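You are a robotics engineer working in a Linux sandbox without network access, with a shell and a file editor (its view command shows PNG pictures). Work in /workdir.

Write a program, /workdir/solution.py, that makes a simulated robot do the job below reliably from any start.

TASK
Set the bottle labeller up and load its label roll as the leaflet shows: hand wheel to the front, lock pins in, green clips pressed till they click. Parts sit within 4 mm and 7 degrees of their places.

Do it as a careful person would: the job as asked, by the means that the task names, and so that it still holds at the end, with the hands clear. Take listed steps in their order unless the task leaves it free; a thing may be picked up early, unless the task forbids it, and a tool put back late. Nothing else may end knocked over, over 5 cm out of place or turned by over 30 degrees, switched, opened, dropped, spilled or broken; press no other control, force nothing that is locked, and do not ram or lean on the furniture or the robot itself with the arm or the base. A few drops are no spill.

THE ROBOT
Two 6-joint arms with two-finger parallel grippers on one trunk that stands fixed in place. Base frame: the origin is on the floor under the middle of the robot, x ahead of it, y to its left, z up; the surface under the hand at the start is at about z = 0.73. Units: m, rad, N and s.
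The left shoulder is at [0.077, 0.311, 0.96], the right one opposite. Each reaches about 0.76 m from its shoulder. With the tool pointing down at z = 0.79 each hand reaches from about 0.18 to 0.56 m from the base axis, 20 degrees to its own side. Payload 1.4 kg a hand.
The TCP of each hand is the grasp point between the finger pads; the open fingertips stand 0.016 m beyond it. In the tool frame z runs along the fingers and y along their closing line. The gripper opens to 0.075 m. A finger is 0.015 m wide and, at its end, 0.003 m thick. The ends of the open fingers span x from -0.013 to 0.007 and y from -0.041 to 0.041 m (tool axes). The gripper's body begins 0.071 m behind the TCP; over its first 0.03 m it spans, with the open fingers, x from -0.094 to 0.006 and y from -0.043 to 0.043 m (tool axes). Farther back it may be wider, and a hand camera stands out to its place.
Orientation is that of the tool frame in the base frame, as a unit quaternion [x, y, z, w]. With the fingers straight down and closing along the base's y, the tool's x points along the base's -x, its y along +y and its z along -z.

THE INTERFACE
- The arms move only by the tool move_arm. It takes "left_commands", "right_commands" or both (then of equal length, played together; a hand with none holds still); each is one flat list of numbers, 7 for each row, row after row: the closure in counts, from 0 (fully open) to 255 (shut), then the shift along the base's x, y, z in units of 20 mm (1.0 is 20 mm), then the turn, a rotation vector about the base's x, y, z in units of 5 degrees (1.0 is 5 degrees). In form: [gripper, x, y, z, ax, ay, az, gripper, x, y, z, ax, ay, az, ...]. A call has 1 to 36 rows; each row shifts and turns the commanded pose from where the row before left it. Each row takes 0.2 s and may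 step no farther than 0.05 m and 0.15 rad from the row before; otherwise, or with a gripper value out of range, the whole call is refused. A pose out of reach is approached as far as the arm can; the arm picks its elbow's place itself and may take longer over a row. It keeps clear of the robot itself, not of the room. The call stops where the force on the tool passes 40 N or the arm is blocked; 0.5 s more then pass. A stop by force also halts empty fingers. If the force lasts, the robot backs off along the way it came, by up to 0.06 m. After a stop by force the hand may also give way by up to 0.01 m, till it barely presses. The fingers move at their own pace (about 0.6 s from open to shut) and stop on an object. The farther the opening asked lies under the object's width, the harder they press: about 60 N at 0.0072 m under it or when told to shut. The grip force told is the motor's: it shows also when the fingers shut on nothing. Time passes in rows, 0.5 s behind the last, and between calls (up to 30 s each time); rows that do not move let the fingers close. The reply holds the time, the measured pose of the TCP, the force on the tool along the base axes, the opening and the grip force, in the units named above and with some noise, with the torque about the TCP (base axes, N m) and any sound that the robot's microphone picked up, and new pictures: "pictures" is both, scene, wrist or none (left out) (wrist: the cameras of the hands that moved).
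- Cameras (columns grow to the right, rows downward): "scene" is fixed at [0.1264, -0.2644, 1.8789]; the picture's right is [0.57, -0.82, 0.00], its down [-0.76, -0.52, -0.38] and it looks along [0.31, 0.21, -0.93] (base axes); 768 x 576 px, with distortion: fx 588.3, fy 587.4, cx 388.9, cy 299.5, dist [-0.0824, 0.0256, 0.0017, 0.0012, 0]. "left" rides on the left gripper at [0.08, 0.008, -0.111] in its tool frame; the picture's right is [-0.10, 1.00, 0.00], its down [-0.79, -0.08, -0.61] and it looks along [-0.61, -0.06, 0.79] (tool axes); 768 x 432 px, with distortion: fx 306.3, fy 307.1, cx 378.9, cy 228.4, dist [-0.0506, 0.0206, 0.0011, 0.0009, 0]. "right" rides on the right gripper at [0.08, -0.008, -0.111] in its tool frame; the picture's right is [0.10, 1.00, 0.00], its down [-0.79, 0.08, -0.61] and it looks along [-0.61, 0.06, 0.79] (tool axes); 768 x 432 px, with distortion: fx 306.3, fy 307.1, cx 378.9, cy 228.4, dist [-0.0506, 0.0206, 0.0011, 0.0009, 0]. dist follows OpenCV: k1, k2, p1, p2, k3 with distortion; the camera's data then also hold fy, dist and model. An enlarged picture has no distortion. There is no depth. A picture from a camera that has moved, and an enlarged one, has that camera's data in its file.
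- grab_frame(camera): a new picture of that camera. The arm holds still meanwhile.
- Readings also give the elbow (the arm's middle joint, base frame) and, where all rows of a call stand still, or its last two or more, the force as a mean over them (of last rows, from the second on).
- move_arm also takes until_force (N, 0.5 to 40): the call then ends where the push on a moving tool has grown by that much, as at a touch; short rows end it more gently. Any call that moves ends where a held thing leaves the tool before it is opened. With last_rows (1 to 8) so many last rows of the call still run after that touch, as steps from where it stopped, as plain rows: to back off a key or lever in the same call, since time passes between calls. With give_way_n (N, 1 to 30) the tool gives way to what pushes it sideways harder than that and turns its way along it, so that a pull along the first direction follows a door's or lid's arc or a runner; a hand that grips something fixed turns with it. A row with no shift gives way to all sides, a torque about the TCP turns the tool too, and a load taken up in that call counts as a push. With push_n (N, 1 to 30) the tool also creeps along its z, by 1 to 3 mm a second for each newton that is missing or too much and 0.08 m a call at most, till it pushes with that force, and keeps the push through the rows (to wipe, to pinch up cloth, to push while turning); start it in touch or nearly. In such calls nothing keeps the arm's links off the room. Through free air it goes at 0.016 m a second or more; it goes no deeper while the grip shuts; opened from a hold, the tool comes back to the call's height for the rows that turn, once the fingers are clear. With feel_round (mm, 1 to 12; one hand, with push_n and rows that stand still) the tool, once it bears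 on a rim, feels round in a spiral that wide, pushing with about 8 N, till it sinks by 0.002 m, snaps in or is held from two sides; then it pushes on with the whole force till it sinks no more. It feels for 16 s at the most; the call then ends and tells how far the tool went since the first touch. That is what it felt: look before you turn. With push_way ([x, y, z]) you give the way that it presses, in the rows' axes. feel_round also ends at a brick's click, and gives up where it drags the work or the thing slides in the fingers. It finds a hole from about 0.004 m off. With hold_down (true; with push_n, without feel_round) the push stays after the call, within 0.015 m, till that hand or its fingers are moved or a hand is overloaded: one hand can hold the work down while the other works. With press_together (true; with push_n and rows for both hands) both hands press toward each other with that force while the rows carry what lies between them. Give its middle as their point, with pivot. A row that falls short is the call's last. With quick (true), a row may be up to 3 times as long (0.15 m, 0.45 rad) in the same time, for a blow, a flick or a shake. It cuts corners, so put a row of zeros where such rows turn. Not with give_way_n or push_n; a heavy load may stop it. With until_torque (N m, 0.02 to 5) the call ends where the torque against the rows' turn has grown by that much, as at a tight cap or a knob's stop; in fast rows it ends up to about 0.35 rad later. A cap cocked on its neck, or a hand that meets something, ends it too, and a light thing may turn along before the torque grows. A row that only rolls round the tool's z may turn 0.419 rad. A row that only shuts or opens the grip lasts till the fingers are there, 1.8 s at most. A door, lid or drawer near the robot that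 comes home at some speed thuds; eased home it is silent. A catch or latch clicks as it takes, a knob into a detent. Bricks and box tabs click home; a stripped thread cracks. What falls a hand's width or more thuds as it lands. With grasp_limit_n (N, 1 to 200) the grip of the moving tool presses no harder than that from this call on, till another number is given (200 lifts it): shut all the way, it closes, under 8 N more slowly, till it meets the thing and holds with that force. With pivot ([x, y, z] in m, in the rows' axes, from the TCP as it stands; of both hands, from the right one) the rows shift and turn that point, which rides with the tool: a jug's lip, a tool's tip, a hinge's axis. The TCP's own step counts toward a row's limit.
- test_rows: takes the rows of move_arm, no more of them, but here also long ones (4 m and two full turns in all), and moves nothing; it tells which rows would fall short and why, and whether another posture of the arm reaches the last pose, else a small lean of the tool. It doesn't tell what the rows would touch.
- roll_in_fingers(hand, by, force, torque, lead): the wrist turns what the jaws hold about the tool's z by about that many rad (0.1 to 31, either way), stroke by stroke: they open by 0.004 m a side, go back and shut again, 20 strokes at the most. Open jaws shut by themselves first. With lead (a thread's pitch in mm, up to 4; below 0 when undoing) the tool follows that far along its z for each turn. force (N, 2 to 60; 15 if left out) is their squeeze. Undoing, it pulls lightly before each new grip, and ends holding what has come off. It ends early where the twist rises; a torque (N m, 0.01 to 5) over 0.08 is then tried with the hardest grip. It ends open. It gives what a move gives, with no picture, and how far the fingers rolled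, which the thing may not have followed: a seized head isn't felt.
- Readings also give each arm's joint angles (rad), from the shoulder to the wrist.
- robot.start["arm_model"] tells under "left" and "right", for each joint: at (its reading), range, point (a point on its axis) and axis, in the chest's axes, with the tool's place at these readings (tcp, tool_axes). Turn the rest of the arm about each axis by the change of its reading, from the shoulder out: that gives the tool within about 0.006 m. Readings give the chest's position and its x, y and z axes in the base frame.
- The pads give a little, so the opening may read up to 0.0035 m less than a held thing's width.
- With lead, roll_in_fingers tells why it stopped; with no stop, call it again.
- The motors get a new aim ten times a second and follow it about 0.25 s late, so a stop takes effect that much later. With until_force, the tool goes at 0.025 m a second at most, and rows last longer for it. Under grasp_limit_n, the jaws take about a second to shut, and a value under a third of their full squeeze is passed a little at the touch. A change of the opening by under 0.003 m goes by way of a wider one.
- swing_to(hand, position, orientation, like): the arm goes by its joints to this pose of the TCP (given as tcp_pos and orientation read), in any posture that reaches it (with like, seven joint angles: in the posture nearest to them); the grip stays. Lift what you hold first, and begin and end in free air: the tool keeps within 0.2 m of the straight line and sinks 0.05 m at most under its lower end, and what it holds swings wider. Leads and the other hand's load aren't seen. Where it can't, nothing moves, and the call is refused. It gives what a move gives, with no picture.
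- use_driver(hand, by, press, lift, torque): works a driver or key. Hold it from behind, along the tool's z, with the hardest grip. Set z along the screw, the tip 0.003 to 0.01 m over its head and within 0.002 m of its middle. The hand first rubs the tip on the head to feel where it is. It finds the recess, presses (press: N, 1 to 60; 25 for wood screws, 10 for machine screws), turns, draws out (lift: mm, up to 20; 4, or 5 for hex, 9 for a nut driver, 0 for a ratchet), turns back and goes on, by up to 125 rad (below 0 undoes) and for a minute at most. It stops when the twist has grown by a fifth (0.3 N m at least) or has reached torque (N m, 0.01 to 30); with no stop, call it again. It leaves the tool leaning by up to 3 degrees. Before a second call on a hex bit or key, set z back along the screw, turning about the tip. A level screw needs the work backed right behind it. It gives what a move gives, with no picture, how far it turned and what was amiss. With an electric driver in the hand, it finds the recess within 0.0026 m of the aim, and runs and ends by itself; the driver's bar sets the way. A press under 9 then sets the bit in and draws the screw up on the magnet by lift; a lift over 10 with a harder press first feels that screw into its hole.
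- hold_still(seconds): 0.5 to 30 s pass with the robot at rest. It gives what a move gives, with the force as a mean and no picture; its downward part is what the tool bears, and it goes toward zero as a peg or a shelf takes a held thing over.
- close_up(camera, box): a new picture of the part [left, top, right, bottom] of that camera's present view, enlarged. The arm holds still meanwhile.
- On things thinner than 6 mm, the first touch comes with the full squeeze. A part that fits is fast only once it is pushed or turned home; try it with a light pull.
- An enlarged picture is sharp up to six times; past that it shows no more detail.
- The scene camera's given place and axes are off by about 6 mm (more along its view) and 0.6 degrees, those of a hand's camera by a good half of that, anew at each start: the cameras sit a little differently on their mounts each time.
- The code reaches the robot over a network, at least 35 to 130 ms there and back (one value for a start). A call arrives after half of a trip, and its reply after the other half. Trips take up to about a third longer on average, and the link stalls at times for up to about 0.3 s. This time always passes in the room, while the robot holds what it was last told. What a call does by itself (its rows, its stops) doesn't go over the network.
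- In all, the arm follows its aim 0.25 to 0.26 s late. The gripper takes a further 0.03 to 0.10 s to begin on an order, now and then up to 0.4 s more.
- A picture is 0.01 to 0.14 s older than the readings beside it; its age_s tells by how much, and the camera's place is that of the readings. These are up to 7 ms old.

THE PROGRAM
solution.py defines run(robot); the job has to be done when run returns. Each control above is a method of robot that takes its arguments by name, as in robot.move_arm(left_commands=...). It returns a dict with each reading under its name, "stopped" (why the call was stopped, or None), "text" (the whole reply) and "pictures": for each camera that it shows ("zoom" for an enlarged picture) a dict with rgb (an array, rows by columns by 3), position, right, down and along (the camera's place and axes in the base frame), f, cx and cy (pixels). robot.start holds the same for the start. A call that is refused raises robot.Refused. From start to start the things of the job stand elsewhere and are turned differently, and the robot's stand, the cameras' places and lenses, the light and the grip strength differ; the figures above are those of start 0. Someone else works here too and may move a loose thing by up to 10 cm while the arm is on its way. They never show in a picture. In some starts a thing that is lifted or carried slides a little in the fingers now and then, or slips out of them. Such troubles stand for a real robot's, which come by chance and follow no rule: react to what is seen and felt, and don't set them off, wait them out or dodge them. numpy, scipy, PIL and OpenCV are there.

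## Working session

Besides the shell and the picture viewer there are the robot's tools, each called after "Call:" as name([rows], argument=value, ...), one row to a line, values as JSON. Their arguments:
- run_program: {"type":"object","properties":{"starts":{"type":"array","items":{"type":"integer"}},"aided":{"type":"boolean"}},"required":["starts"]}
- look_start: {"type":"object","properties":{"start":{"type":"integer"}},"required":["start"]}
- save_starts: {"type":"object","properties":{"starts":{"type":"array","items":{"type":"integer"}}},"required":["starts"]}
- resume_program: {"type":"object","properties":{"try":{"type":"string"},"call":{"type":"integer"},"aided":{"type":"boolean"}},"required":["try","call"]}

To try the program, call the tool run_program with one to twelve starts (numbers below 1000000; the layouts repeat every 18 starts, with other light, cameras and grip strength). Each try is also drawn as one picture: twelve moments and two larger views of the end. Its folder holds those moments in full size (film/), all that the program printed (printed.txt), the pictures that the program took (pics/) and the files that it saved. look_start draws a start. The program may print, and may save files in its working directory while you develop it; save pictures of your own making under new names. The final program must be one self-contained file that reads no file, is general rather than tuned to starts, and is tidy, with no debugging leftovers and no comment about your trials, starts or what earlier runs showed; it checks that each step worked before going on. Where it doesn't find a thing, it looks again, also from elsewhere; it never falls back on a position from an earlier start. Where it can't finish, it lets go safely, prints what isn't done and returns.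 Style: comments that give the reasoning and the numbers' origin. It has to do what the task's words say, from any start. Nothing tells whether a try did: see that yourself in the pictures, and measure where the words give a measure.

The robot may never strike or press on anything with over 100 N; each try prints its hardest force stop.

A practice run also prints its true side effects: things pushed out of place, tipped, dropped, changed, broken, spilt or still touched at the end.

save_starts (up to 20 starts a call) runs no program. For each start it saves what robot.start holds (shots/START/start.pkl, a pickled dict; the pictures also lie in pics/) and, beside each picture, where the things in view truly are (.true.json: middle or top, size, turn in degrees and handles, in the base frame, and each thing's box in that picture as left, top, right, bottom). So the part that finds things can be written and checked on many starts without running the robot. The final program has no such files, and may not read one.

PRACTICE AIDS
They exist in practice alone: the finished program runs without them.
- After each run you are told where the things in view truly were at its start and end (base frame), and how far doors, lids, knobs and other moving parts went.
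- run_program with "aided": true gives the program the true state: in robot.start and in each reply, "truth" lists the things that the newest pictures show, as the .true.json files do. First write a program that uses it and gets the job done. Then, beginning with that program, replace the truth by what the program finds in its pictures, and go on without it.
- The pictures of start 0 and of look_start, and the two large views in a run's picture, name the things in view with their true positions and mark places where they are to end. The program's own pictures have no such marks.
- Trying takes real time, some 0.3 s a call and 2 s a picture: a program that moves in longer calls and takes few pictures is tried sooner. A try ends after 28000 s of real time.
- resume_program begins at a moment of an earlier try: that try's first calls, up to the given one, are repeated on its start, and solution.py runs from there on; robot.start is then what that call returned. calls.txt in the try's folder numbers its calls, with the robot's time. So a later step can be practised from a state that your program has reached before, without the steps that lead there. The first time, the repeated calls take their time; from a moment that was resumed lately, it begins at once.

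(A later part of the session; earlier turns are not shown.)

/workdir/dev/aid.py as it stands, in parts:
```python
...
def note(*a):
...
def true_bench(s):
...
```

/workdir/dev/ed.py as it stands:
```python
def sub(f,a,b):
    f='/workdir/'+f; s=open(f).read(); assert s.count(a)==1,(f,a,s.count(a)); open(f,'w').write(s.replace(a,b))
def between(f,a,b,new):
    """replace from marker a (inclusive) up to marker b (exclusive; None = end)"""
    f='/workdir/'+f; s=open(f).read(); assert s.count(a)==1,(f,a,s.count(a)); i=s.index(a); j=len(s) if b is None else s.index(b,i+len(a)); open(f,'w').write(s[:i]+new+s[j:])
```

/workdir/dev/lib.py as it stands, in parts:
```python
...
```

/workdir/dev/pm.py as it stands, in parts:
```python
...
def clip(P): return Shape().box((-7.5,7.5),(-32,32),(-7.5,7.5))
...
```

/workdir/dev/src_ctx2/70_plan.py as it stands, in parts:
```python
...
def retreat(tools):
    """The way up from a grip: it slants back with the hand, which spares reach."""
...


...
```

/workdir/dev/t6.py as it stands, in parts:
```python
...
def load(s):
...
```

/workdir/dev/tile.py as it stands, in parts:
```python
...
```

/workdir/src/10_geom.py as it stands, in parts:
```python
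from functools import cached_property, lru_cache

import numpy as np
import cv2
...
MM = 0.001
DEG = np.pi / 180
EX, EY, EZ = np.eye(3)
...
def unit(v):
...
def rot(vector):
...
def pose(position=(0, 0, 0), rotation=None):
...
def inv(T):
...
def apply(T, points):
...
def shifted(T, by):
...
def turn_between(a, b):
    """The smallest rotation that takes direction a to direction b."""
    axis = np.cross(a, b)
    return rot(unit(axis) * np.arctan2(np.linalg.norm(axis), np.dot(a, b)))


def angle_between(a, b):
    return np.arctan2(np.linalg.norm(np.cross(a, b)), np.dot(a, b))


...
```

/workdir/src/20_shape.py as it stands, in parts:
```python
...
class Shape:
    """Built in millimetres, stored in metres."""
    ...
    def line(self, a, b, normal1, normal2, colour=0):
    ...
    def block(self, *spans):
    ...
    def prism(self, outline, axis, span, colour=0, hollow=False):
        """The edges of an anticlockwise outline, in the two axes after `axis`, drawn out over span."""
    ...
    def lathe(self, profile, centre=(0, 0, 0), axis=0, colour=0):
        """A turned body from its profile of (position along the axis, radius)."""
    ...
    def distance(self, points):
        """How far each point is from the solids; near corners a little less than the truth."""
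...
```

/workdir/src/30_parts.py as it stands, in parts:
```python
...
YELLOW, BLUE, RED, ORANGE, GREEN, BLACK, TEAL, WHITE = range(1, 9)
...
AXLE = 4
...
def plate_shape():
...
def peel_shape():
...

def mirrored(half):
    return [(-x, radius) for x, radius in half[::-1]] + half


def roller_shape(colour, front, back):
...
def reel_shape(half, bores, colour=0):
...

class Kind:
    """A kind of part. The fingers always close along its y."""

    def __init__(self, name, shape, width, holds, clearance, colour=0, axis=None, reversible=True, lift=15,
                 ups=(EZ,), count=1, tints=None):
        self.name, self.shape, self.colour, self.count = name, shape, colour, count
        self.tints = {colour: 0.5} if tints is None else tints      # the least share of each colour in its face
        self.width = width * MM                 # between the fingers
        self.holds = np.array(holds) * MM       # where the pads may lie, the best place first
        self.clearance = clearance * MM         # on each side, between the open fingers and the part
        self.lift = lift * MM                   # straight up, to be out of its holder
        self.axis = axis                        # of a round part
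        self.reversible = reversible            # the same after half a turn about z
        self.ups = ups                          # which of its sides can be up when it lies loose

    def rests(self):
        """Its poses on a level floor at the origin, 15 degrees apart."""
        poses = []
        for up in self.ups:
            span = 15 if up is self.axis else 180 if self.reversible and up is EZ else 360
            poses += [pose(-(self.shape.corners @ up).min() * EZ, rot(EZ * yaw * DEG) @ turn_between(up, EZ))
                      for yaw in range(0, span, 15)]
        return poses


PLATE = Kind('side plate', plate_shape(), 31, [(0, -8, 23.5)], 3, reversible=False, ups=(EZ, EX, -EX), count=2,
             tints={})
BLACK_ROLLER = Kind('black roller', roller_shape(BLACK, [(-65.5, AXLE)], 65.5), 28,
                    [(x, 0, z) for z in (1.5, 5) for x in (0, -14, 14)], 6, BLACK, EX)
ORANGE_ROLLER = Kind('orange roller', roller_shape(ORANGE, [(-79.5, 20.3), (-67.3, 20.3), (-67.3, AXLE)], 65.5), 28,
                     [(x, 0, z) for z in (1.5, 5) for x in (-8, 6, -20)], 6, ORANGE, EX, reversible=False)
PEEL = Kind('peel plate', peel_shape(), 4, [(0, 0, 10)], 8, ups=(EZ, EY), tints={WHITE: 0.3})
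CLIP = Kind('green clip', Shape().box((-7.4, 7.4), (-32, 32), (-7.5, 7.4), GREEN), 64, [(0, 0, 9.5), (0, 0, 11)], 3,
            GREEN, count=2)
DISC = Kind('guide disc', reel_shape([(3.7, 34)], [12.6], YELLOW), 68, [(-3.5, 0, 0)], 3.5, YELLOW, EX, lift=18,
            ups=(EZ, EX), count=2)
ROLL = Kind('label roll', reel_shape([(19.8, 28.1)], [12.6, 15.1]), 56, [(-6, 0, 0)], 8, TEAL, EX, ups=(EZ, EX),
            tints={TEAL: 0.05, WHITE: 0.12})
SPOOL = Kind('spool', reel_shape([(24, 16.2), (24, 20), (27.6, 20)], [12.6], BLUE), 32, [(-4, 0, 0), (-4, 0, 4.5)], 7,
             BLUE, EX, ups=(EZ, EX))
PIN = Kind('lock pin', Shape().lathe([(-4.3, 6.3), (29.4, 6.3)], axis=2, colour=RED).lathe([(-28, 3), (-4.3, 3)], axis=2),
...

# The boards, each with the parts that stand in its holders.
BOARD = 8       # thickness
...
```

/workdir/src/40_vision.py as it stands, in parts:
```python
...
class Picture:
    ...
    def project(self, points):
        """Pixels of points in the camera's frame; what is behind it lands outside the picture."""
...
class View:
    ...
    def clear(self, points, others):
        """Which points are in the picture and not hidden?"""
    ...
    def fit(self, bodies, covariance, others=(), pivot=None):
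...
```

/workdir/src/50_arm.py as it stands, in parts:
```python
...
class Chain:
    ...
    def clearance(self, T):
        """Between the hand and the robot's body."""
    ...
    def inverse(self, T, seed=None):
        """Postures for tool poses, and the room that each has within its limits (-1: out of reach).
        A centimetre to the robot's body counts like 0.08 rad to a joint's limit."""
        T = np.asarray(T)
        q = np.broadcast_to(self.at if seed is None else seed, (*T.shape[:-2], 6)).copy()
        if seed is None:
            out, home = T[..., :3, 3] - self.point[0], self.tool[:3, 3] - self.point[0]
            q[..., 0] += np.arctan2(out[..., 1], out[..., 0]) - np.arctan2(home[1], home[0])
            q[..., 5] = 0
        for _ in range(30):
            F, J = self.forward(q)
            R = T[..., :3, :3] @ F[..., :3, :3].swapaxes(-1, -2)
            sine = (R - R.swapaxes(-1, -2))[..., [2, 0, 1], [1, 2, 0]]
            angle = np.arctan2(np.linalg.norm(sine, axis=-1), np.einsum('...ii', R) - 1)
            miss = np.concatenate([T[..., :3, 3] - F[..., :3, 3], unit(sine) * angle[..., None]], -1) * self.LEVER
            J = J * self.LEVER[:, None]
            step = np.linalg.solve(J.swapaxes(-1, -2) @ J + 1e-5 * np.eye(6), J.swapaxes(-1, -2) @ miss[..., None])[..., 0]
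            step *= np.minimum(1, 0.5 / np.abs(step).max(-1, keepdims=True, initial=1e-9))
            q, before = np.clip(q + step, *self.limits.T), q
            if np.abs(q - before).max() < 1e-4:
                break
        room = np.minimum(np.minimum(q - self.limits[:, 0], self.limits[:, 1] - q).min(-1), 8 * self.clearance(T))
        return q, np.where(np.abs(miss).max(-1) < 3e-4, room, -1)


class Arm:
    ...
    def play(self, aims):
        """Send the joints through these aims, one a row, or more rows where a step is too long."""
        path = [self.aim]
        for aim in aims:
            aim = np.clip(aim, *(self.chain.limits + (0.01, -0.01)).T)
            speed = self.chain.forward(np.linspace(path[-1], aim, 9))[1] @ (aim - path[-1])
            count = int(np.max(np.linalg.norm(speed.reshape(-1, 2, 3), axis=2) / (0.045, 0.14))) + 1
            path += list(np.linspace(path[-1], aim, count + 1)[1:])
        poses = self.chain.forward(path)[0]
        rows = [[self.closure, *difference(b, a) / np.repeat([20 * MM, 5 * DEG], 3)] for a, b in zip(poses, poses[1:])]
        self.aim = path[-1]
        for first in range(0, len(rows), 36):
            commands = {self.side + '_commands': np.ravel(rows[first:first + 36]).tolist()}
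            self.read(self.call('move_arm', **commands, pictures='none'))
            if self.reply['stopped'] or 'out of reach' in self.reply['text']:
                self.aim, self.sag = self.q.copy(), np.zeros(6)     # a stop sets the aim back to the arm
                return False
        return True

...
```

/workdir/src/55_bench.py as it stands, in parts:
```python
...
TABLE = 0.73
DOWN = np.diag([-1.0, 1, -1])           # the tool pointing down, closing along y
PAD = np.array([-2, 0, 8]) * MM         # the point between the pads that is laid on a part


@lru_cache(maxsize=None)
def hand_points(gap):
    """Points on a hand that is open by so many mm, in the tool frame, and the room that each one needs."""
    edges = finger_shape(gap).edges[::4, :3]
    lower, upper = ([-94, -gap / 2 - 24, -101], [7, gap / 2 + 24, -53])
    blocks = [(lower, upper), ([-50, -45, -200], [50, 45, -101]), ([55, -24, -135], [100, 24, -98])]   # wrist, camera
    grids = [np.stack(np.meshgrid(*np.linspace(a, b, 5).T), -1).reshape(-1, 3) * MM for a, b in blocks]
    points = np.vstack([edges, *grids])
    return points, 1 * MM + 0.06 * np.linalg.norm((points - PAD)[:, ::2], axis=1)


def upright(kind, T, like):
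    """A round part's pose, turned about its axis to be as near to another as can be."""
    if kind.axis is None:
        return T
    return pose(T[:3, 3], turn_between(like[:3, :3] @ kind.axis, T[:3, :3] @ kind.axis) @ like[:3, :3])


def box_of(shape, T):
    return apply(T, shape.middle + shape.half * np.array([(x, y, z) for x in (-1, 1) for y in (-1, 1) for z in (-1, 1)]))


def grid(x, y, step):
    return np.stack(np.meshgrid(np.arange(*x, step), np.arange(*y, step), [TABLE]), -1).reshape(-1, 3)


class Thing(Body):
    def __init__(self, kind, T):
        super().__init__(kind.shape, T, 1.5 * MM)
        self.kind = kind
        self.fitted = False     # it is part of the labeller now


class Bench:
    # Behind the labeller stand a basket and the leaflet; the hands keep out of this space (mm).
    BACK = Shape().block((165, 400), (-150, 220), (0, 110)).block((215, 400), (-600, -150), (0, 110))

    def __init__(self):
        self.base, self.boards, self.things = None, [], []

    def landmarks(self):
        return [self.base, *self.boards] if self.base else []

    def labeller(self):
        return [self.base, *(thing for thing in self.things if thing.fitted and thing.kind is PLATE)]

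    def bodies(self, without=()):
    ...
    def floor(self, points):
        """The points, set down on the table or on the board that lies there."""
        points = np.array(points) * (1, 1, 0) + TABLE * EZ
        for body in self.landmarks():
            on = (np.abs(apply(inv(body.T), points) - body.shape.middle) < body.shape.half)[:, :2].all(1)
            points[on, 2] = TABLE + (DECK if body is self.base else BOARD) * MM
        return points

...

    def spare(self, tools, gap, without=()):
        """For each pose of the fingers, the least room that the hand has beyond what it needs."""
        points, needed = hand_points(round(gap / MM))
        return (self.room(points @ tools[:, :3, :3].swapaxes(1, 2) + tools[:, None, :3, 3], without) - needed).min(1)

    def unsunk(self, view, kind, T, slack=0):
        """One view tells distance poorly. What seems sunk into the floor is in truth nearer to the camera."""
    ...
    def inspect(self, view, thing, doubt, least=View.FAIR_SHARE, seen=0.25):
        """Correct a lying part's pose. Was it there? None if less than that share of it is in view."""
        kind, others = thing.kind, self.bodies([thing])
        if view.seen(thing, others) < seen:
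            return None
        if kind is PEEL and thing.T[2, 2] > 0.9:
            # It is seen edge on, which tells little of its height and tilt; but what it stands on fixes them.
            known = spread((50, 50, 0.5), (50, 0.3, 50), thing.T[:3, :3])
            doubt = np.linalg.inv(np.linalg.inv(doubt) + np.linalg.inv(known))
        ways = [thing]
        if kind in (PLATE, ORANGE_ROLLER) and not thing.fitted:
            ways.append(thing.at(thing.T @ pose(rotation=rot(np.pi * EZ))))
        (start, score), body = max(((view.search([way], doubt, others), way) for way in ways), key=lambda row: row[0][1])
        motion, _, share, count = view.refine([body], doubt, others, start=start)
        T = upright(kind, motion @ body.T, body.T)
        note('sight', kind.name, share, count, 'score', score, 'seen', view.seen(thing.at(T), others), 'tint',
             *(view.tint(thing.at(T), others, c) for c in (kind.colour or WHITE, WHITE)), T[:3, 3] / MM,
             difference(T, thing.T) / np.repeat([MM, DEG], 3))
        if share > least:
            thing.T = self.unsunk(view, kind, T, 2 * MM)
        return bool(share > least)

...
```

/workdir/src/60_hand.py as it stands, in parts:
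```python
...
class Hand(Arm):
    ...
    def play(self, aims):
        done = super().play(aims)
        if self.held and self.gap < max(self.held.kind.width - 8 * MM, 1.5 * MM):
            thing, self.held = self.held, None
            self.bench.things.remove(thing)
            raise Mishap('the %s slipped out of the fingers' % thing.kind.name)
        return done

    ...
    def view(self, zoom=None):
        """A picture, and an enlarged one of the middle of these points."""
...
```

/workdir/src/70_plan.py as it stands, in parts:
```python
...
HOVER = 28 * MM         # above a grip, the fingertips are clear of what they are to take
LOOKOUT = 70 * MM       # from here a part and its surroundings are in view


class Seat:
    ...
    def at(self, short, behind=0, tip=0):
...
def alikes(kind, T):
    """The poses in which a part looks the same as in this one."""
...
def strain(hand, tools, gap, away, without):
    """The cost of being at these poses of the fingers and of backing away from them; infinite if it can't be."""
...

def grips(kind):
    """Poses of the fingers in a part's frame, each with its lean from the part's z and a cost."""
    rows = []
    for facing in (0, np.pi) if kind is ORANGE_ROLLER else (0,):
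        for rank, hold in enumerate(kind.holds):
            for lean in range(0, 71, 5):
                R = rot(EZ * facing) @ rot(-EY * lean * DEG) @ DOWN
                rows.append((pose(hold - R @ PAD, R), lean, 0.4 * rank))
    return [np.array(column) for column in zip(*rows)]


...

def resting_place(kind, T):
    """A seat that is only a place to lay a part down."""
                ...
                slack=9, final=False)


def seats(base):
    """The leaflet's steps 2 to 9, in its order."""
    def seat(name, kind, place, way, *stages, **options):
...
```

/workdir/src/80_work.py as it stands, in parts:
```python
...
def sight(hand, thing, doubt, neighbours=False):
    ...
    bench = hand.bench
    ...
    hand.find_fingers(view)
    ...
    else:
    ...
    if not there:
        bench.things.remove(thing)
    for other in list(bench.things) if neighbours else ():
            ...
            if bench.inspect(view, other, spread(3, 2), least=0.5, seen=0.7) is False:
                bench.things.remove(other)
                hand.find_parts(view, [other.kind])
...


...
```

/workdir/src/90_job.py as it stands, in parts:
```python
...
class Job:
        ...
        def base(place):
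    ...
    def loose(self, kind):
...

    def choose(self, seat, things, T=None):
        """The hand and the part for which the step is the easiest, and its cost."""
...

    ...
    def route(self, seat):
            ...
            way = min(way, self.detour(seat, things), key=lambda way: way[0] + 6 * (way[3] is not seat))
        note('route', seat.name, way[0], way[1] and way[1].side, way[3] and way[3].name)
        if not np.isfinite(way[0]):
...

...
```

```bash
cd /workdir; PYTHONPATH=dev python3 - <<'E'
from ed import *
sub('src/50_arm.py',"counts like 0.08 rad","counts like 0.06 rad")
sub('src/50_arm.py',"8 * self.clearance(T))","6 * self.clearance(T))")
sub('src/50_arm.py',"# a stop sets the aim back to the arm","# either sets the aim back to the arm")
between('src/30_parts.py','class Kind:','# The boards, each','''class Kind:
    """A kind of part. The fingers always close along its y."""

    def __init__(self, name, shape, width, holds, faces, clearance, colour=0, axis=None, reversible=True, lift=15,
                 ups=(EZ,), mistakes=(), count=1, tints=None):
        self.name, self.shape, self.colour, self.count = name, shape, colour, count
        self.tints = {colour: 0.5} if tints is None else tints      # the least share of each colour in its face
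        self.width = width * MM                 # between the fingers
        self.holds = np.array(holds) * MM       # where the pads may lie when it is upright, the best place first
        self.faces = np.array(faces) * MM       # how far fingertips may reach when it isn't: spans of x, y and z
        self.clearance = clearance * MM         # on each side, between the open fingers and the part
        self.lift = lift * MM                   # straight up, to be out of its holder
        self.axis = axis                        # of a round part
        self.reversible = reversible            # the same after half a turn about z
        self.ups = ups                          # which of its sides can be up when it lies loose
        self.mistakes = [pose(rotation=rot(turn * DEG)) for turn in mistakes]       # after these it looks nearly the same

    def rests(self, step=15):
        """Its poses on a level floor at the origin, so many degrees apart."""
        return [pose(-(self.shape.corners @ up).min() * EZ, rot(EZ * yaw * DEG) @ turn_between(up, EZ))
                for up in self.ups for yaw in range(0, 360, step)]

    def looks(self):
        """Those of its rests that differ to the eye."""
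        return [T for T in self.rests()
                if not (T[2, :3] @ self.axis > 0.9 and T[1, 1] < 0.99 if self.axis is not None else False)
                and not (self.reversible and T[2, 2] > 0.9 and T[1, 0] < -0.01)]


def around_axis(x, z):
    return [((-x, x), (0, 0), (-z, z))]


PLATE = Kind('side plate', plate_shape(), 31, [(0, -8, 23.5)], [((-3.3, 3.3), (-8, -8), (11, 27))], 3, reversible=False,
             ups=(EZ, EX, -EX), mistakes=(180 * EZ, 180 * EX, 180 * EY), count=2, tints={})
BLACK_ROLLER = Kind('black roller', roller_shape(BLACK, [(-65.5, AXLE)], 65.5), 28,
                    [(x, 0, z) for z in (1.5, 5) for x in (0, -14, 14)], around_axis(10, 9), 6, BLACK, EX)
ORANGE_ROLLER = Kind('orange roller', roller_shape(ORANGE, [(-79.5, 20.3), (-67.3, 20.3), (-67.3, AXLE)], 65.5), 28,
                     [(x, 0, z) for z in (1.5, 5) for x in (-8, 6, -20)], around_axis(10, 9), 6, ORANGE, EX,
                     reversible=False, mistakes=(180 * EZ,))
PEEL = Kind('peel plate', peel_shape(), 4, [(0, 0, 10)], [], 8, ups=(EZ, EY), mistakes=(180 * EY,), tints={WHITE: 0.3})
CLIP = Kind('green clip', clip_shape(), 64, [(0, 0, 9.5), (0, 0, 11)],
            [((-6.7, 6.7), (0, 0), (low, 6.7)) for low in (-6.7, -0.8)], 3, GREEN,
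            ups=(EZ, EX, -EZ), mistakes=(90 * EY, 180 * EY, 270 * EY), count=2)
DISC = Kind('guide disc', reel_shape([(3.7, 34)], [12.6], YELLOW), 68, [(-3.5, 0, 0)], around_axis(3, 9), 3.5, YELLOW, EX,
            lift=18, ups=(EZ, EX), count=2)
ROLL = Kind('label roll', reel_shape([(19.8, 28.1)], [12.6, 15.1]), 56, [(-6, 0, 0)], around_axis(6, 7), 8, TEAL, EX,
            ups=(EZ, EX), tints={WHITE: 0.12})
SPOOL = Kind('spool', reel_shape([(24, 16.2), (24, 20), (27.6, 20)], [12.6], BLUE), 32, [(-4, 0, 0), (-4, 0, 4.5)],
             around_axis(19, 7), 7, BLUE, EX, ups=(EZ, EX))
PIN = Kind('lock pin', Shape().lathe([(-4.3, 6.3), (29.4, 6.3)], axis=2, colour=RED).lathe([(-28, 3), (-4.3, 3)], axis=2),
           13, [(-1.5, 0, 22)], [((-5.3, 5.3), (0, 0), (8, 22))], 9, RED, EZ, reversible=False, lift=32, ups=(EX,), count=2)
KINDS = ORANGE_ROLLER, SPOOL, CLIP, DISC, PIN, BLACK_ROLLER, ROLL, PLATE, PEEL      # the easiest to see first

''')
sub('src/30_parts.py','def mirrored(half):','''def clip_shape():
    half = [(7.4, 7.4), (-7.5, 7.4), (-7.5, 4.5), (-0.5, 4.5)]
    shape = Shape().prism(half + [(z, -x) for z, x in half[::-1]], 1, (-32, 32), GREEN)
    return shape.block((-7.4, 7.4), (-32, 32), (-0.5, 7.4)).block((4.5, 7.4), (-32, 32), (-7.5, 0)).block(
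        (-7.4, -4.5), (-32, 32), (-7.5, 0))


def mirrored(half):''')
E
ls runs/025_start4/s0*.jpg | wc -l; grep -n -A1 "^sight green" runs/025_start4/log.txt | head -12
```

```text
99
10:sight green clip 0.30 142 score 0.63 seen 0.77 tint 1.00 0.65 [590.1 589.1 740.3] [-0.2  2.5  0.6 -0.3 -0.4  4.1]
11:sight green clip 0.40 173 score 0.87 seen 1.00 tint 0.98 0.39 [691.6 520.9 739.9] [ 0.5  1.4  0.6 -2.1  0.2 -0.5]
12-sight label roll 0.90 310 score 0.74 seen 0.80 tint 0.11 0.28 [498.9 256.1 765.7] [ 2.9 -0.3 -0.  -1.   1.2  0.5]
--
23:sight green clip 0.99 160 score 1.14 seen 0.65 tint 0.96 0.06 [ 608.8 -281.7  746.4] [1.7 0.3 0.9 0.9 1.7 0.9]
24-FOUND green clip [ 608.8 -281.7  746.4] TRUE
25:sight green clip 0.91 198 score 1.16 seen 0.65 tint 0.97 0.08 [ 549.1 -282.6  747.8] [ 3.   1.2 -0.2  0.   0.8  1.1]
26-FOUND green clip [ 549.1 -282.6  747.8] TRUE
--
37:sight green clip 0.86 168 score 1.17 seen 0.84 tint 0.98 0.14 [ 548.1 -280.8  746.7] [-0.6  1.7 -1.1 -2.2  1.6 -3.8]
38-plan 0.02 30.00
--
```

```bash
cd /workdir; PYTHONPATH=dev python3 - <<'E'
from ed import *
between('src/30_parts.py','    def rests(self, step=15):','def around_axis','''    def rests(self, step=15, distinct=True):
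        """Its poses on a level floor at the origin, so many degrees apart."""
        poses = []
        for up in self.ups:
            span = step if distinct and up is self.axis else 180 if distinct and self.reversible and up is EZ else 360
            poses += [pose(-(self.shape.corners @ up).min() * EZ, rot(EZ * yaw * DEG) @ turn_between(up, EZ))
                      for yaw in range(0, span, step)]
        return poses


''')
sub('src/10_geom.py',"""    axis = np.cross(a, b)
    return rot(unit(axis) * np.arctan2(np.linalg.norm(axis), np.dot(a, b)))


def angle_between(a, b):
    return np.arctan2(np.linalg.norm(np.cross(a, b)), np.dot(a, b))
""","""    axis = np.cross(a, b)
    sine = np.linalg.norm(axis)
    return rot((axis / sine if sine > 1e-9 else EY) * np.arctan2(sine, np.dot(a, b)))
""")
E
grep -n angle_between src/*.py; grep -n -E "snap|checkpoint" runs/025_start4/log.txt | sed -n '/p_peel/,/p_front_clip/p' | awk '{printf "%s ", $3 $4}'
```

```text
p_peel_platecall 45 46 m_rear_clipcall 47 48 49 t_rear_clipcall 50 51 52 53 54 55  56 p_rear_clipcall 57 58 59 t_front_clipcall 60 61 62 63 64 65  66 p_front_clipcall 
```

```bash
cd /workdir; R=runs/025_start4; python3 dev/tile.py /tmp/a.png 3 0.7 1.0 $R/s045.jpg $R/s046.jpg $R/s047.jpg $R/s048.jpg $R/s049.jpg $R/s051.jpg;  awk '/checkpoint p_peel/{f=1} /checkpoint t_rear_clip/{f=0} f' $R/log.txt | sed -e 's/  */ /g; s/\[ /[/g' | cut -c1-170
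```

```text
== checkpoint p_peel_plate call 319 t 421.70 cpu 118 19:47:20
route rear clip 0.82 right rear clip
plan 0.82 35.00
fingers 0.90 [0.4 -0.2 -2.2]
bearings 0.79 1228 [-1. 0.3 -1.7 -0.7 -0.4 -0.9]
sight green clip 0.99 276 score 1.25 seen 0.71 tint 1.00 0.08 [549.2 -280.1 744.3] [3.1 -1.1 -2.3 -3.6 -1.9 -4.3]
 snap 45
sight green clip 0.99 140 score 1.20 seen 0.71 tint 0.96 0.02 [607.9 -280.7 744.5] [0.5 -1.1 0.9 -0.1 1.2 0.1]
plan 1.06 35.00
fingers 0.92 [0.3 -0.1 -1.8]
bearings 0.84 1088 [-0.8 0.1 0.1 0.2 0. 0.2]
sight green clip 0.99 291 score 1.24 seen 0.71 tint 1.00 0.06 [548.5 -280.5 744.7] [-0.7 -0. 0.4 -0.3 -0.4 -0.2]
 snap 46
close in True [1.2 -0.4 1.9 0.4 0.2 0. ]
close in False [-1.5 -0.9 3.8 -1.1 -0. -0.5]
gap 0.00 44.00
MISHAP rear clip the fingers missed the green clip
== checkpoint m_rear_clip call 341 t 452.60 cpu 124 19:47:54
route rear clip 1.07 right rear clip
plan 1.07 35.00
fingers 0.91 [0.3 -0.2 -1.7]
bearings 0.79 1244 [-0.5 0.5 -0.1 0.2 0.1 0.4]
sight green clip 0.98 274 score 1.09 seen 0.72 tint 0.99 0.05 [576.3 -287.5 746.5] [27.5 -6.9 1.8 -0. 1.2 7.8]
 snap 47
plan 0.30 35.00
fingers 0.98 [0.3 -0.1 -1.7]
bearings 0.85 1092 [-0.2 -0. 0.5 -0. -0.2 -0.1]
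sight green clip 0.98 289 score 1.19 seen 0.72 tint 1.00 0.05 [577.7 -287.4 745.5] [1.5 0.3 -0.9 -0.1 -0.2 -0.4]
 snap 48
close in True [-1.1 0.7 -1.2 0. 0.3 0.3]
close in True [0.3 -0.1 -0.8 0.2 -0.1 0.2]
gap 62.70 56.90
held 0.99 353 [-0.1 0.1 0.8 0.2 1.4 0.2]
 snap 49
```

View /tmp/a.png

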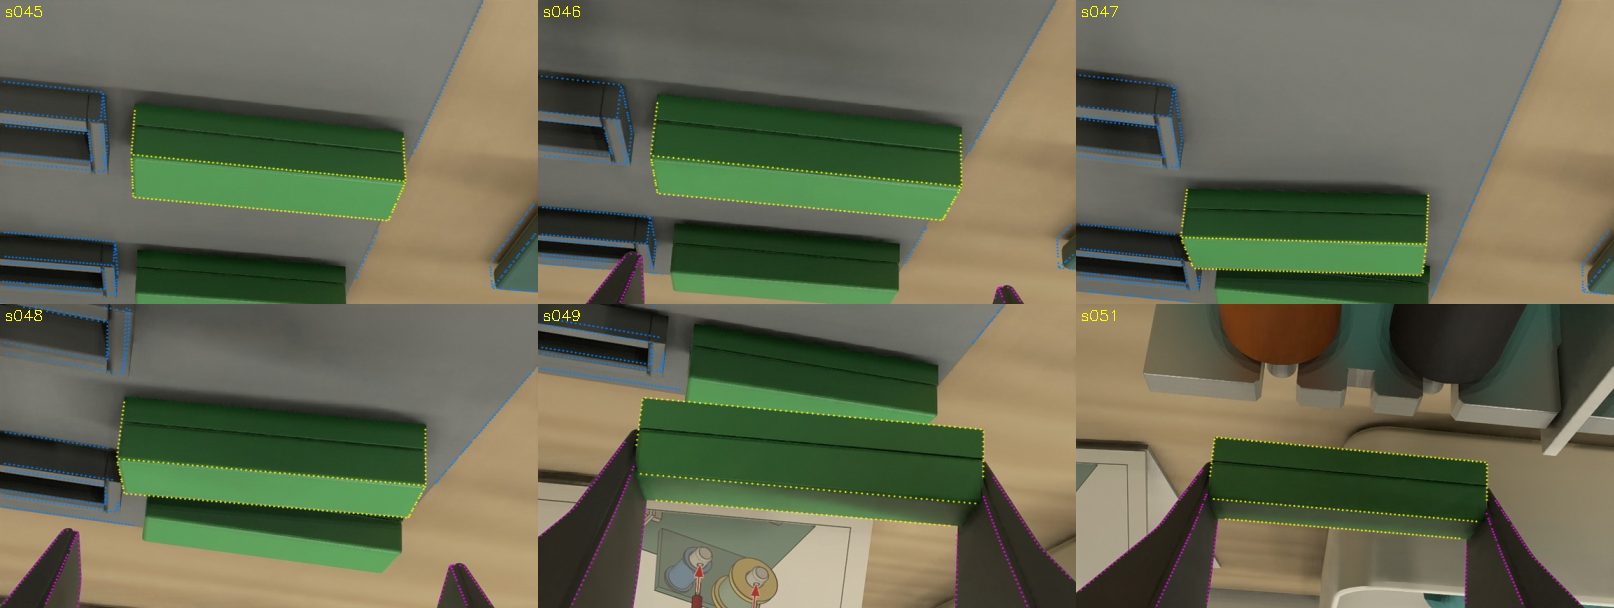

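```bash
cd /workdir; PYTHONPATH=dev python3 - <<'E'
from ed import *
between('src/30_parts.py','def clip_shape():','def mirrored','''def clip_shape():
    """A bar with two skirts; a seam shows where they meet."""
    half = [(7.4, 7.4), (-7.5, 7.4), (-7.5, 4.5), (-0.5, 4.5)]
    shape = Shape().prism(half + [(z, -x) for z, x in half[::-1]], 1, (-32, 32), GREEN)
    for side in (-1, 1):
        shape.line((side * 7.4, -32, -0.5), (side * 7.4, 32, -0.5), side * EX, side * EX)
        shape.block((side * 4.5, side * 7.4), (-32, 32), (-7.5, 7.4))
    return shape.block((-7.4, 7.4), (-32, 32), (-0.5, 7.4))


''')
between('src/30_parts.py','class Kind:','# The boards, each','''class Kind:
    """A kind of part. The fingers always close along its y."""

    def __init__(self, name, shape, width, holds, faces, clearance, colour=0, axis=None, reversible=True, lift=15,
                 ups=(EZ,), lays=None, mistakes=(), count=1, tints=None):
        self.name, self.shape, self.colour, self.count = name, shape, colour, count
        self.tints = {colour: 0.5} if tints is None else tints      # the least share of each colour in its face
        self.width = width * MM                 # between the fingers
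        self.holds = np.array(holds) * MM       # where the pads may lie when it is upright, the best place first
        self.faces = np.array(faces) * MM       # how far fingertips may reach when it isn't: spans of x, y and z
        self.clearance = clearance * MM         # on each side, between the open fingers and the part
        self.lift = lift * MM                   # straight up, to be out of its holder
        self.axis = axis                        # of a round part
        self.reversible = reversible            # the same after half a turn about z
        self.ups = ups                          # with which sides up it is looked for
        self.lays = ups if lays is None else lays       # and with which it may be laid down
        self.mistakes = [pose(rotation=rot(turn * DEG)) for turn in mistakes]       # turns that are hard to see

    def rest(self, up, yaw):
        """Its pose on a level floor at the origin."""
        return pose(-(self.shape.corners @ up).min() * EZ, rot(EZ * yaw * DEG) @ turn_between(up, EZ))

    def rests(self):
        """All that look different, 15 degrees apart."""
        return [self.rest(up, yaw) for up in self.ups
                for yaw in range(0, 15 if up is self.axis else 180 if self.reversible and up is EZ else 360, 15)]


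def round_face(x, z):
    return [((-x, x), (0, 0), (-z, z))]


PLATE = Kind('side plate', plate_shape(), 31, [(0, -8, 23.5)], [((-3.3, 3.3), (-8, -8), (11, 27))], 3, reversible=False,
             ups=(EZ, EX, -EX), mistakes=(180 * EZ, 180 * EX, 180 * EY), count=2, tints={})
BLACK_ROLLER = Kind('black roller', roller_shape(BLACK, [(-65.5, AXLE)], 65.5), 28,
                    [(x, 0, z) for z in (1.5, 5) for x in (0, -14, 14)], round_face(10, 9), 6, BLACK, EX)
ORANGE_ROLLER = Kind('orange roller', roller_shape(ORANGE, [(-79.5, 20.3), (-67.3, 20.3), (-67.3, AXLE)], 65.5), 28,
                     [(x, 0, z) for z in (1.5, 5) for x in (-8, 6, -20)], round_face(10, 9), 6, ORANGE, EX,
                     reversible=False, mistakes=(180 * EZ,))
PEEL = Kind('peel plate', peel_shape(), 4, [(0, 0, 10)], [], 8, ups=(EZ, EY), lays=(), mistakes=(180 * EY,),
            tints={WHITE: 0.3})
CLIP = Kind('green clip', clip_shape(), 64, [(0, 0, 9.5), (0, 0, 11)],
            [((-6.7, 6.7), (0, 0), (low, 6.7)) for low in (-6.7, -0.8)], 3, GREEN,
            lays=(EZ, EX), mistakes=(90 * EY, 180 * EY, 270 * EY), count=2)
DISC = Kind('guide disc', reel_shape([(3.7, 34)], [12.6], YELLOW), 68, [(-3.5, 0, 0)], round_face(3, 9), 3.5, YELLOW, EX,
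            lift=18, ups=(EZ, EX), lays=(EX,), count=2)
ROLL = Kind('label roll', reel_shape([(19.8, 28.1)], [12.6, 15.1]), 56, [(-6, 0, 0)], round_face(6, 7), 8, TEAL, EX,
            ups=(EZ, EX), tints={WHITE: 0.12})
SPOOL = Kind('spool', reel_shape([(24, 16.2), (24, 20), (27.6, 20)], [12.6], BLUE), 32, [(-4, 0, 0), (-4, 0, 4.5)],
             round_face(19, 7), 7, BLUE, EX, ups=(EZ, EX))
PIN = Kind('lock pin', Shape().lathe([(-4.3, 6.3), (29.4, 6.3)], axis=2, colour=RED).lathe([(-28, 3), (-4.3, 3)], axis=2),
           13, [(-1.5, 0, 22)], [((-5.3, 5.3), (0, 0), (8, 22))], 9, RED, EZ, reversible=False, lift=32, ups=(EX,), count=2)
KINDS = ORANGE_ROLLER, SPOOL, CLIP, DISC, PIN, BLACK_ROLLER, ROLL, PLATE, PEEL      # the easiest to see first

''')
between('src/55_bench.py',"    lower, upper = ([-94","    grids = ","""    half = gap / 2 + 24
    blocks = [([-72, -half, -60], [7, half, -53]), ([-94, -half, -101], [7, half, -69]),        # slides, body
              ([-50, -45, -200], [50, 45, -101]), ([55, -24, -135], [100, 24, -98])]           # wrist, camera
""")
between('src/70_plan.py',"def grips(kind):","def resting_place",'''@lru_cache(maxsize=None)
def grips(kind):
    """Poses of the fingers in a part's frame, and a cost for each."""
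    rows = []
    for rank, hold in enumerate(kind.holds):
        for lean in range(0, 71, 5):
            R = rot(-EY * lean * DEG) @ DOWN
            rows.append((pose(hold - R @ PAD, R), 0.4 * rank))
    # A part that has fallen over is taken from any side, with the fingertips as deep as the floor allows.
    points = hand_points(round(kind.width / MM) + 1)[0]
    for face, facing, lean in product(kind.faces, (0, np.pi), range(0, 360, 5)):
        R = rot(EZ * facing) @ rot(-EY * lean * DEG) @ DOWN
        tip = face.mean(1) + np.clip(R[:, 2] / 0.35, -1, 1) * (np.ptp(face, axis=1) - TIP_WIDTH * np.abs(R[:, 0])) / 2
        T = pose(tip - R @ TIP, R)
        if kind.shape.distance(apply(T, points)).min() > 0:
            rows.append((T, 3))
    return [np.array(column) for column in zip(*rows)]


def slant(tools):
    """The cost of taking something with the fingers in these poses. Best is a level closing line; a hand that
    leans more than 60 degrees comes too low with its camera."""
    return np.where((np.abs(tools[..., 2, 1]) > 0.65) | (tools[..., 2, 2] > -0.49), np.inf, (tools[..., 2, 1] / 0.3) ** 2)


def taking(hand, thing, tools):
    return strain(hand, tools, thing.kind.width + 2 * thing.kind.clearance, LOOKOUT * retreat(tools), [thing])


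def leaning(seat, holds):
    """The cost of the lean that the hand has at the seat with these grips."""
    tools = seat.goal @ holds
    lean = np.arctan2(-tools[:, 2, 0], -tools[:, 2, 2]) / DEG
    if seat.final:
        return np.where((0 <= lean.round()) & (lean < 76) & (holds[:, 1, 1] > 0), ((lean - seat.lean) / 15) ** 2, np.inf)
    return slant(tools) + ((lean - seat.lean) / 30) ** 2


def seating(hand, thing, seat, holds):
    gap, back = thing.kind.width + 4 * MM, -(seat.clear[0] - seat.mouth[0] + 10) * MM * seat.way
    return (0.5 * strain(hand, seat.at(3) @ holds, gap, 0, [thing])
            + strain(hand, seat.at(*seat.mouth) @ holds, gap, back, [thing]))


def plan(hand, thing, seat, limit=np.inf):
    """The best grip for taking the thing and bringing it into the seat: its cost, the thing's pose as the
    hand is to take it, and the fingers' pose in that."""
    (holds, cost), poses = grips(thing.kind), alikes(thing.kind, thing.T)
    tools = poses[:, None] @ holds
    cost = cost + leaning(seat, holds) + slant(tools)
    priced, best = np.zeros(len(holds), bool), (np.inf, None, None)
    while cost.min() < min(best[0], limit):         # the most promising ones first
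        pose_at, hold_at = np.unravel_index(np.argsort(cost, axis=None)[:16], cost.shape)
        new = np.unique(hold_at[~priced[hold_at]])
        if len(new):
            cost[:, new] += seating(hand, thing, seat, holds[new])
            priced[new] = True
            continue
        total = cost[pose_at, hold_at] + taking(hand, thing, tools[pose_at, hold_at])
        cost[pose_at, hold_at], k = np.inf, total.argmin()
        if total[k] < best[0]:
            best = total[k], poses[pose_at[k]], holds[hold_at[k]]
    return best


def remaining(hands, thing, seat, places):
    """For each place, what it costs to bring the thing from there into the seat, directly or by another place."""
    holds, extra = grips(thing.kind)
    tools = np.array([alikes(thing.kind, place.goal)[:, None] @ holds for place in places])
    level, suited = slant(tools) < 0.01, np.isfinite(leaning(seat, holds))
    onward, between = [], []
    for hand in hands:
        there, finish = np.full(level.shape, np.inf), leaning(seat, holds)
        there[level] = taking(hand, thing, tools[level])
        finish[suited] += seating(hand, thing, seat, holds[suited])
        taken = there.min(1) + extra                # by place and grip
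        onward.append((taken + finish).min(1))
        between.append((taken[:, None] + there[:, 0]).min(2))
    onward = np.min(onward, axis=0)
    return np.minimum(onward, (np.min(between, axis=0) + DETOUR + onward).min(1))


''')
sub('src/70_plan.py',"""LOOKOUT = 70 * MM       # from here a part and its surroundings are in view
""","""LOOKOUT = 70 * MM       # from here a part and its surroundings are in view
DETOUR = 6              # the cost of laying a part down and taking it anew
""")
sub('src/55_bench.py',"""# the point between the pads that is laid on a part
""","""# the point between the pads that is laid on a part
TIP, TIP_WIDTH = 16 * MM * EZ, 12 * MM
""")
sub('src/10_geom.py',"""from functools import cached_property, lru_cache
""","""from functools import cached_property, lru_cache
from itertools import product
""")
between('src/90_job.py',"    def choose(self, seat, things, T=None):","        note('route'",'''    def choose(self, seat, things, limit=np.inf):
        """The hand and the part for which the step is the easiest, and its cost."""
        best = np.inf, None, None
        for hand in sorted(self.hands, key=lambda hand: abs(hand.chain.point[0, 1] - seat.goal[1, 3])):
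            for thing in things:
                # The hand looks and reaches in from the front, so the part in front goes first.
                extra = 20 * (thing.T[0, 3] - min(other.T[0, 3] for other in things)) + 0.5 * (hand is not self.busy)
                cost = plan(hand, thing, seat, min(best[0], limit) - extra)[0] + extra
                best = min(best, (cost, hand, thing), key=lambda way: way[0])
        return best

    def detour(self, seat, thing):
        """A free place where a part can be laid down turned, to be taken anew."""
        kind, best = thing.kind, (np.inf, None, None, None)
        for spot in self.bench.free_spots(thing):
            places = [resting_place(kind, shifted(kind.rest(up, yaw), spot)) for up in kind.lays for yaw in range(0, 360, 30)]
            places = [place for place in places if self.bench.has_room(thing, place.goal)]
            if places:
                for later, place in sorted(zip(remaining(self.hands, thing, seat, places), places), key=lambda row: row[0]):
                    if later < best[0]:
                        cost, hand, _ = self.choose(place, [thing], best[0] - later - DETOUR)
                        best = min(best, (cost + DETOUR + later, hand, thing, place), key=lambda way: way[0])
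            if best[0] < 25:
                break
        return best

    def route(self, seat):
        """Which hand takes which part where. A part for which no grip suits its seat makes a detour."""
        things = self.loose(seat.kind)
        way = *self.choose(seat, things), seat
        if way[0] > 3 * DETOUR:
            way = min(way, *(self.detour(seat, thing) for thing in things), key=lambda way: way[0])
''')
sub('src/55_bench.py',"""    def spare(self, tools""","""    def has_room(self, thing, T):
        \"\"\"Could the part lie on the table like this, a centimetre from everything else?\"\"\"
        points = apply(T, np.vstack([thing.shape.corners, thing.shape.filling])) * (1, 1, 0)
        return all(body.shape.distance(apply(inv(body.T), points + (TABLE + 5 * MM) * EZ)).min() > 0.01
                   for body in self.bodies([thing]))

    def free_spots(self, thing):
        \"\"\"Places on the strip in front of the labeller, the roomiest first.\"\"\"
        spots = apply(self.base.T, [(-0.145, y, 0) for y in np.arange(-0.2, 0.21, 0.05)])
        room = np.min([body.shape.distance(apply(inv(body.T), spots + 5 * MM * EZ)) for body in self.bodies([thing])], axis=0)
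        return spots[np.argsort(0.1 * np.abs(spots[:, 1]) - room)[:4]]

    def spare(self, tools""")
sub('src/55_bench.py',"""            on = (np.abs(apply(inv(body.T), points) - body.shape.middle) < body.shape.half)[:, :2].all(1)""",
"""            on = (np.abs(apply(inv(body.T), points) - body.shape.middle) < body.shape.half - 3 * MM)[:, :2].all(1)""")
between('src/55_bench.py',"        ways = [thing]\n","        T = upright(kind, motion","""        fits = []
        for turn in [np.eye(4), *(() if thing.fitted else kind.mistakes)]:
            body = thing.at(thing.T @ turn)
            if (thing.T - body.T)[2, :3].any() and not thing.strayed:
                continue                # only what has strayed may have another side up
            motion, _, share, count = view.fit([body], doubt, others)
            fits.append(((share - 0.6 - 0.03 * bool(fits)) * count, motion, share, count, body))
        note('ways', [round(f[0]) for f in fits])
        score, motion, share, count, body = max(fits, key=lambda row: row[0])
""")
sub('src/55_bench.py',"self.unsunk(view, kind, T, 2 * MM)","self.unsunk(view, kind, T, 0.7 * MM)")
sub('src/55_bench.py',"""    def __init__(self, kind, T):
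        super().__init__(kind.shape, T, 1.5 * MM)
        self.kind = kind
""","""    def __init__(self, kind, T, strayed=False):
        super().__init__(kind.shape, T, 1.5 * MM)
        self.kind = kind
        self.strayed = strayed  # it was lost, and may have fallen over
""")
E
sed -n '/def inspect/,/return bool/p' src/55_bench.py
```

```text
    def inspect(self, view, thing, doubt, least=View.FAIR_SHARE, seen=0.25):
        """Correct a lying part's pose. Was it there? None if less than that share of it is in view."""
        kind, others = thing.kind, self.bodies([thing])
        if view.seen(thing, others) < seen:
            return None
        if kind is PEEL and thing.T[2, 2] > 0.9:
            # It is seen edge on, which tells little of its height and tilt; but what it stands on fixes them.
            known = spread((50, 50, 0.5), (50, 0.3, 50), thing.T[:3, :3])
            doubt = np.linalg.inv(np.linalg.inv(doubt) + np.linalg.inv(known))
        fits = []
        for turn in [np.eye(4), *(() if thing.fitted else kind.mistakes)]:
            body = thing.at(thing.T @ turn)
            if (thing.T - body.T)[2, :3].any() and not thing.strayed:
                continue                # only what has strayed may have another side up
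            motion, _, share, count = view.fit([body], doubt, others)
            fits.append(((share - 0.6 - 0.03 * bool(fits)) * count, motion, share, count, body))
        note('ways', [round(f[0]) for f in fits])
        score, motion, share, count, body = max(fits, key=lambda row: row[0])
        T = upright(kind, motion @ body.T, body.T)
        note('sight', kind.name, share, count, 'score', score, 'seen', view.seen(thing.at(T), others), 'tint',
             *(view.tint(thing.at(T), others, c) for c in (kind.colour or WHITE, WHITE)), T[:3, 3] / MM,
             difference(T, thing.T) / np.repeat([MM, DEG], 3))
        if share > least:
            thing.T = self.unsunk(view, kind, T, 0.7 * MM)
        return bool(share > least)
```

```bash
cd /workdir; PYTHONPATH=dev python3 - <<'E'
from ed import *
sub('src/55_bench.py',"""    def __init__(self, kind, T, strayed=False):
        super().__init__(kind.shape, T, 1.5 * MM)
        self.kind = kind
        self.strayed = strayed  # it was lost, and may have fallen over
""","""    def __init__(self, kind, T):
        super().__init__(kind.shape, T, 1.5 * MM)
        self.kind = kind
""")
sub('src/55_bench.py',"""            if (thing.T - body.T)[2, :3].any() and not thing.strayed:
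                continue                # only what has strayed may have another side up
            motion, _, share, count = view.fit([body], doubt, others)
            fits.append(((share - 0.6 - 0.03 * bool(fits)) * count, motion, share, count, body))
""","""            if kind in self.lost or thing.T[2, :3] @ body.T[2, :3] > 0:       # only what was lost may be overturned
                motion, _, share, count = view.fit([body], doubt, others)
                fits.append(((share - 0.6 - 0.02 * bool(fits)) * count, motion, share, count, body))
""")
sub('src/55_bench.py',"thing.T[2, :3] @ body.T[2, :3] > 0:","thing.T[2, :3] @ body.T[2, :3] > 0.5:")
sub('src/55_bench.py',"""        self.base, self.boards, self.things = None, [], []
""","""        self.base, self.boards, self.things = None, [], []
        self.lost = {}          # by kind, where a part was last known to be

    def lose(self, thing, place=None):
        self.things.remove(thing)
        self.lost[thing.kind] = thing.T[:3, 3] if place is None else place
""")
sub('src/60_hand.py',"self.bench.things.remove(thing)","self.bench.lose(thing, self.T[:3, 3])")
sub('src/80_work.py',"bench.things.remove(thing)","bench.lose(thing)")
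sub('src/80_work.py',"bench.things.remove(other)","bench.lose(other)")
sub('src/90_job.py',"self.bench.things.remove(thing)","self.bench.lose(thing)")
E
cat > dev/t12.py <<'E'
from lib import *
class R: pass
rng=np.random.default_rng(int(sys.argv[1]))
for idx in map(int,sys.argv[2:]):
  for rep in range(3):
    s=int(rng.integers(18))
    r=R(); r.start=pickle.load(open(f'../shots/{s}/start.pkl','rb')); j=Job(r); tb=true_bench(s); b=j.bench; b.base,b.boards,b.things=tb.base,tb.boards,tb.things
    S=seats(b.base.T)
    for seat in S[:idx]:
        th=j.loose(seat.kind)[0]; th.T=seat.goal; th.fitted=True
    seat=S[idx]; kind=seat.kind; th=j.loose(kind)[-1]
    for o in j.loose(kind)[:-1]: b.things.remove(o)
    ups={PLATE:[EX,-EX],CLIP:[EX,-EZ],DISC:[EX],ROLL:[EX],SPOOL:[EX],PIN:[EX],PEEL:[EY]}.get(kind,[EZ])
    while 1:
        up=ups[rng.integers(len(ups))]; yaw=rng.uniform(0,360); spot=np.array([rng.uniform(.31,.45),rng.uniform(-.4,.4),TABLE])
        T=shifted(kind.rest(up,yaw),spot)
        if b.has_room(th,T): break
    th.T=T; t=time.time(); out=[]
    try:
      for _ in range(4):
        h,th,pl=j.route(seat); j.busy=h; c,T,G=plan(h,th,pl)
        ln=lambda M:np.degrees(np.arctan2(-M[2,0],-M[2,2]))
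        out.append('%s c%.1f pick%.0f put%.0f'%(h.side[0],c,ln(T@G),ln(pl.goal@G)))
        if pl is seat: break
        out.append('[%s up%s]'%((pl.goal[:2,3]*1e3).round(),pl.goal[2,:3].round())); th.T=pl.goal
    except Mishap as e: out.append('FAIL')
    print(s,seat.name,up,'%.0f'%yaw,(spot[:2]*1e3).round(),*out,'%.0fs'%(time.time()-t),flush=True)
E
cd dev; (timeout 550 python3 t12.py 1 7 8 9 11 3 > /tmp/o1 2>&1 &) ; timeout 550 python3 t12.py 2 5 6 0 1 > /tmp/o2 2>&1; cat /tmp/o1 /tmp/o2
```

```text
8 inner disc [1. 0. 0.] 271 [ 385. -136.] r c6.2 pick-30 put60 3s
9 inner disc [1. 0. 0.] 284 [352. -37.] l c6.1 pick-35 put55 4s
17 inner disc [1. 0. 0.] 145 [ 338. -190.] r c4.1 pick-40 put50 5s
2 label roll [1. 0. 0.] 330 [316.  23.] l c5.7 pick-30 put60 5s
15 label roll [1. 0. 0.] 99 [311. 117.] l c2.1 pick-45 put45 2s
8 label roll [1. 0. 0.] 347 [331. -14.] l c2.0 pick-45 put45 2s
6 spool [1. 0. 0.] 135 [354. 153.] l c1.1 pick-50 put40 2s
16 spool [1. 0. 0.] 46 [363. -63.] r c1.7 pick-50 put40 4s
8 spool [1. 0. 0.] 262 [361. -41.] r c1.5 pick-45 put45 3s
11 left lock pin [1. 0. 0.] 102 [ 354. -150.] r c6.0 pick-30 put60 2s
16 left lock pin [1. 0. 0.] 347 [ 366. -164.] r c3.7 pick15 put15 [[375.  25.] up[1. 0. 0.]] l c7.4 pick-30 put60 20s
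10 left lock pin [1. 0. 0.] 305 [327. 187.] l c3.8 pick5 put5 [[375.  25.] up[1. 0. 0.]] l c7.4 pick-30 put60 22s
12 orange roller [0. 0. 1.] 181 [312.  -5.] l c3.2 pick-0 put-0 [[375.  25.] up[0. 0. 1.]] r c0.0 pick30 put30 18s
3 orange roller [0. 0. 1.] 6 [352. 399.] l c1.1 pick20 put20 [[ 375. -125.] up[0. 0. 1.]] r c0.0 pick25 put25 26s
6 orange roller [0. 0. 1.] 314 [329. -61.] r c0.3 pick20 put20 1s
15 rear clip [1. 0. 0.] 156 [404. -62.] r c5.1 pick20 put20 [[ 375. -175.] up[1. 0. 0.]] r c6.3 pick-40 put50 240s
2 rear clip [1. 0. 0.] 348 [406. -87.] r c13.3 pick45 put-45 [[375. -75.] up[0. 0. 1.]] r c0.3 pick35 put35 50s
11 rear clip [1. 0. 0.] 232 [367.  13.] r c5.7 pick-0 put-0 [[375. -25.] up[1. 0. 0.]] r c11.9 pick-40 put50 43s
15 front clip [1. 0. 0.] 122 [ 383. -227.] r c9.4 pick-30 put60 1s
12 front clip [1. 0. 0.] 14 [408. -35.] l c13.9 pick-30 put60 1s
1 front clip [1. 0. 0.] 162 [378.  96.] r c7.1 pick-5 put-5 [[375. -25.] up[1. 0. 0.]] r c9.8 pick-25 put65 46s
1 rear side plate [-1. -0. -0.] 57 [ 335. -155.] FAIL 5s
12 rear side plate [-1. -0. -0.] 165 [349. -65.] FAIL 14s
5 rear side plate [-1. -0. -0.] 305 [317.  18.] r c6.9 pick-35 put55 1s
6 front side plate [1. 0. 0.] 94 [313. 140.] r c15.6 pick45 put-45 [[325.  25.] up[0. 0. 1.]] r c0.8 pick15 put15 4s
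8 front side plate [-1. -0. -0.] 147 [327. -38.] FAIL 17s
1 front side plate [1. 0. 0.] 292 [ 355. -170.] FAIL 5s
```

```bash
cd /workdir/dev; cat > t13.py <<'E'
from lib import *
out=[]
for s in (0,17,6,9):
    st=pickle.load(open(f'../shots/{s}/start.pkl','rb')); p=Picture(st['pictures']['scene'])
    g=np.stack(np.meshgrid(np.arange(.8,-.8,-.002),np.arange(.9,.1,-.002),[TABLE]),-1)[:,:,0][...,[1,0,2]]
    px=p.project(apply(inv(p.given),g.reshape(-1,3))).reshape(*g.shape[:2],2).astype(np.float32)
    im=cv2.remap(p.rgb[:,:,::-1],px,None,cv2.INTER_LINEAR)
    for x in (.2,.25,.3): cv2.line(im,(0,int((.9-x)/.002)),(40,int((.9-x)/.002)),(0,0,255)); cv2.line(im,(380,int((.9-x)/.002)),(420,int((.9-x)/.002)),(0,0,255))
    out.append(im)
cv2.imwrite('/tmp/a.png',np.vstack([np.hstack(out[:2]),np.hstack(out[2:])]))
E
python3 t13.py
```

```text
(no output)
```

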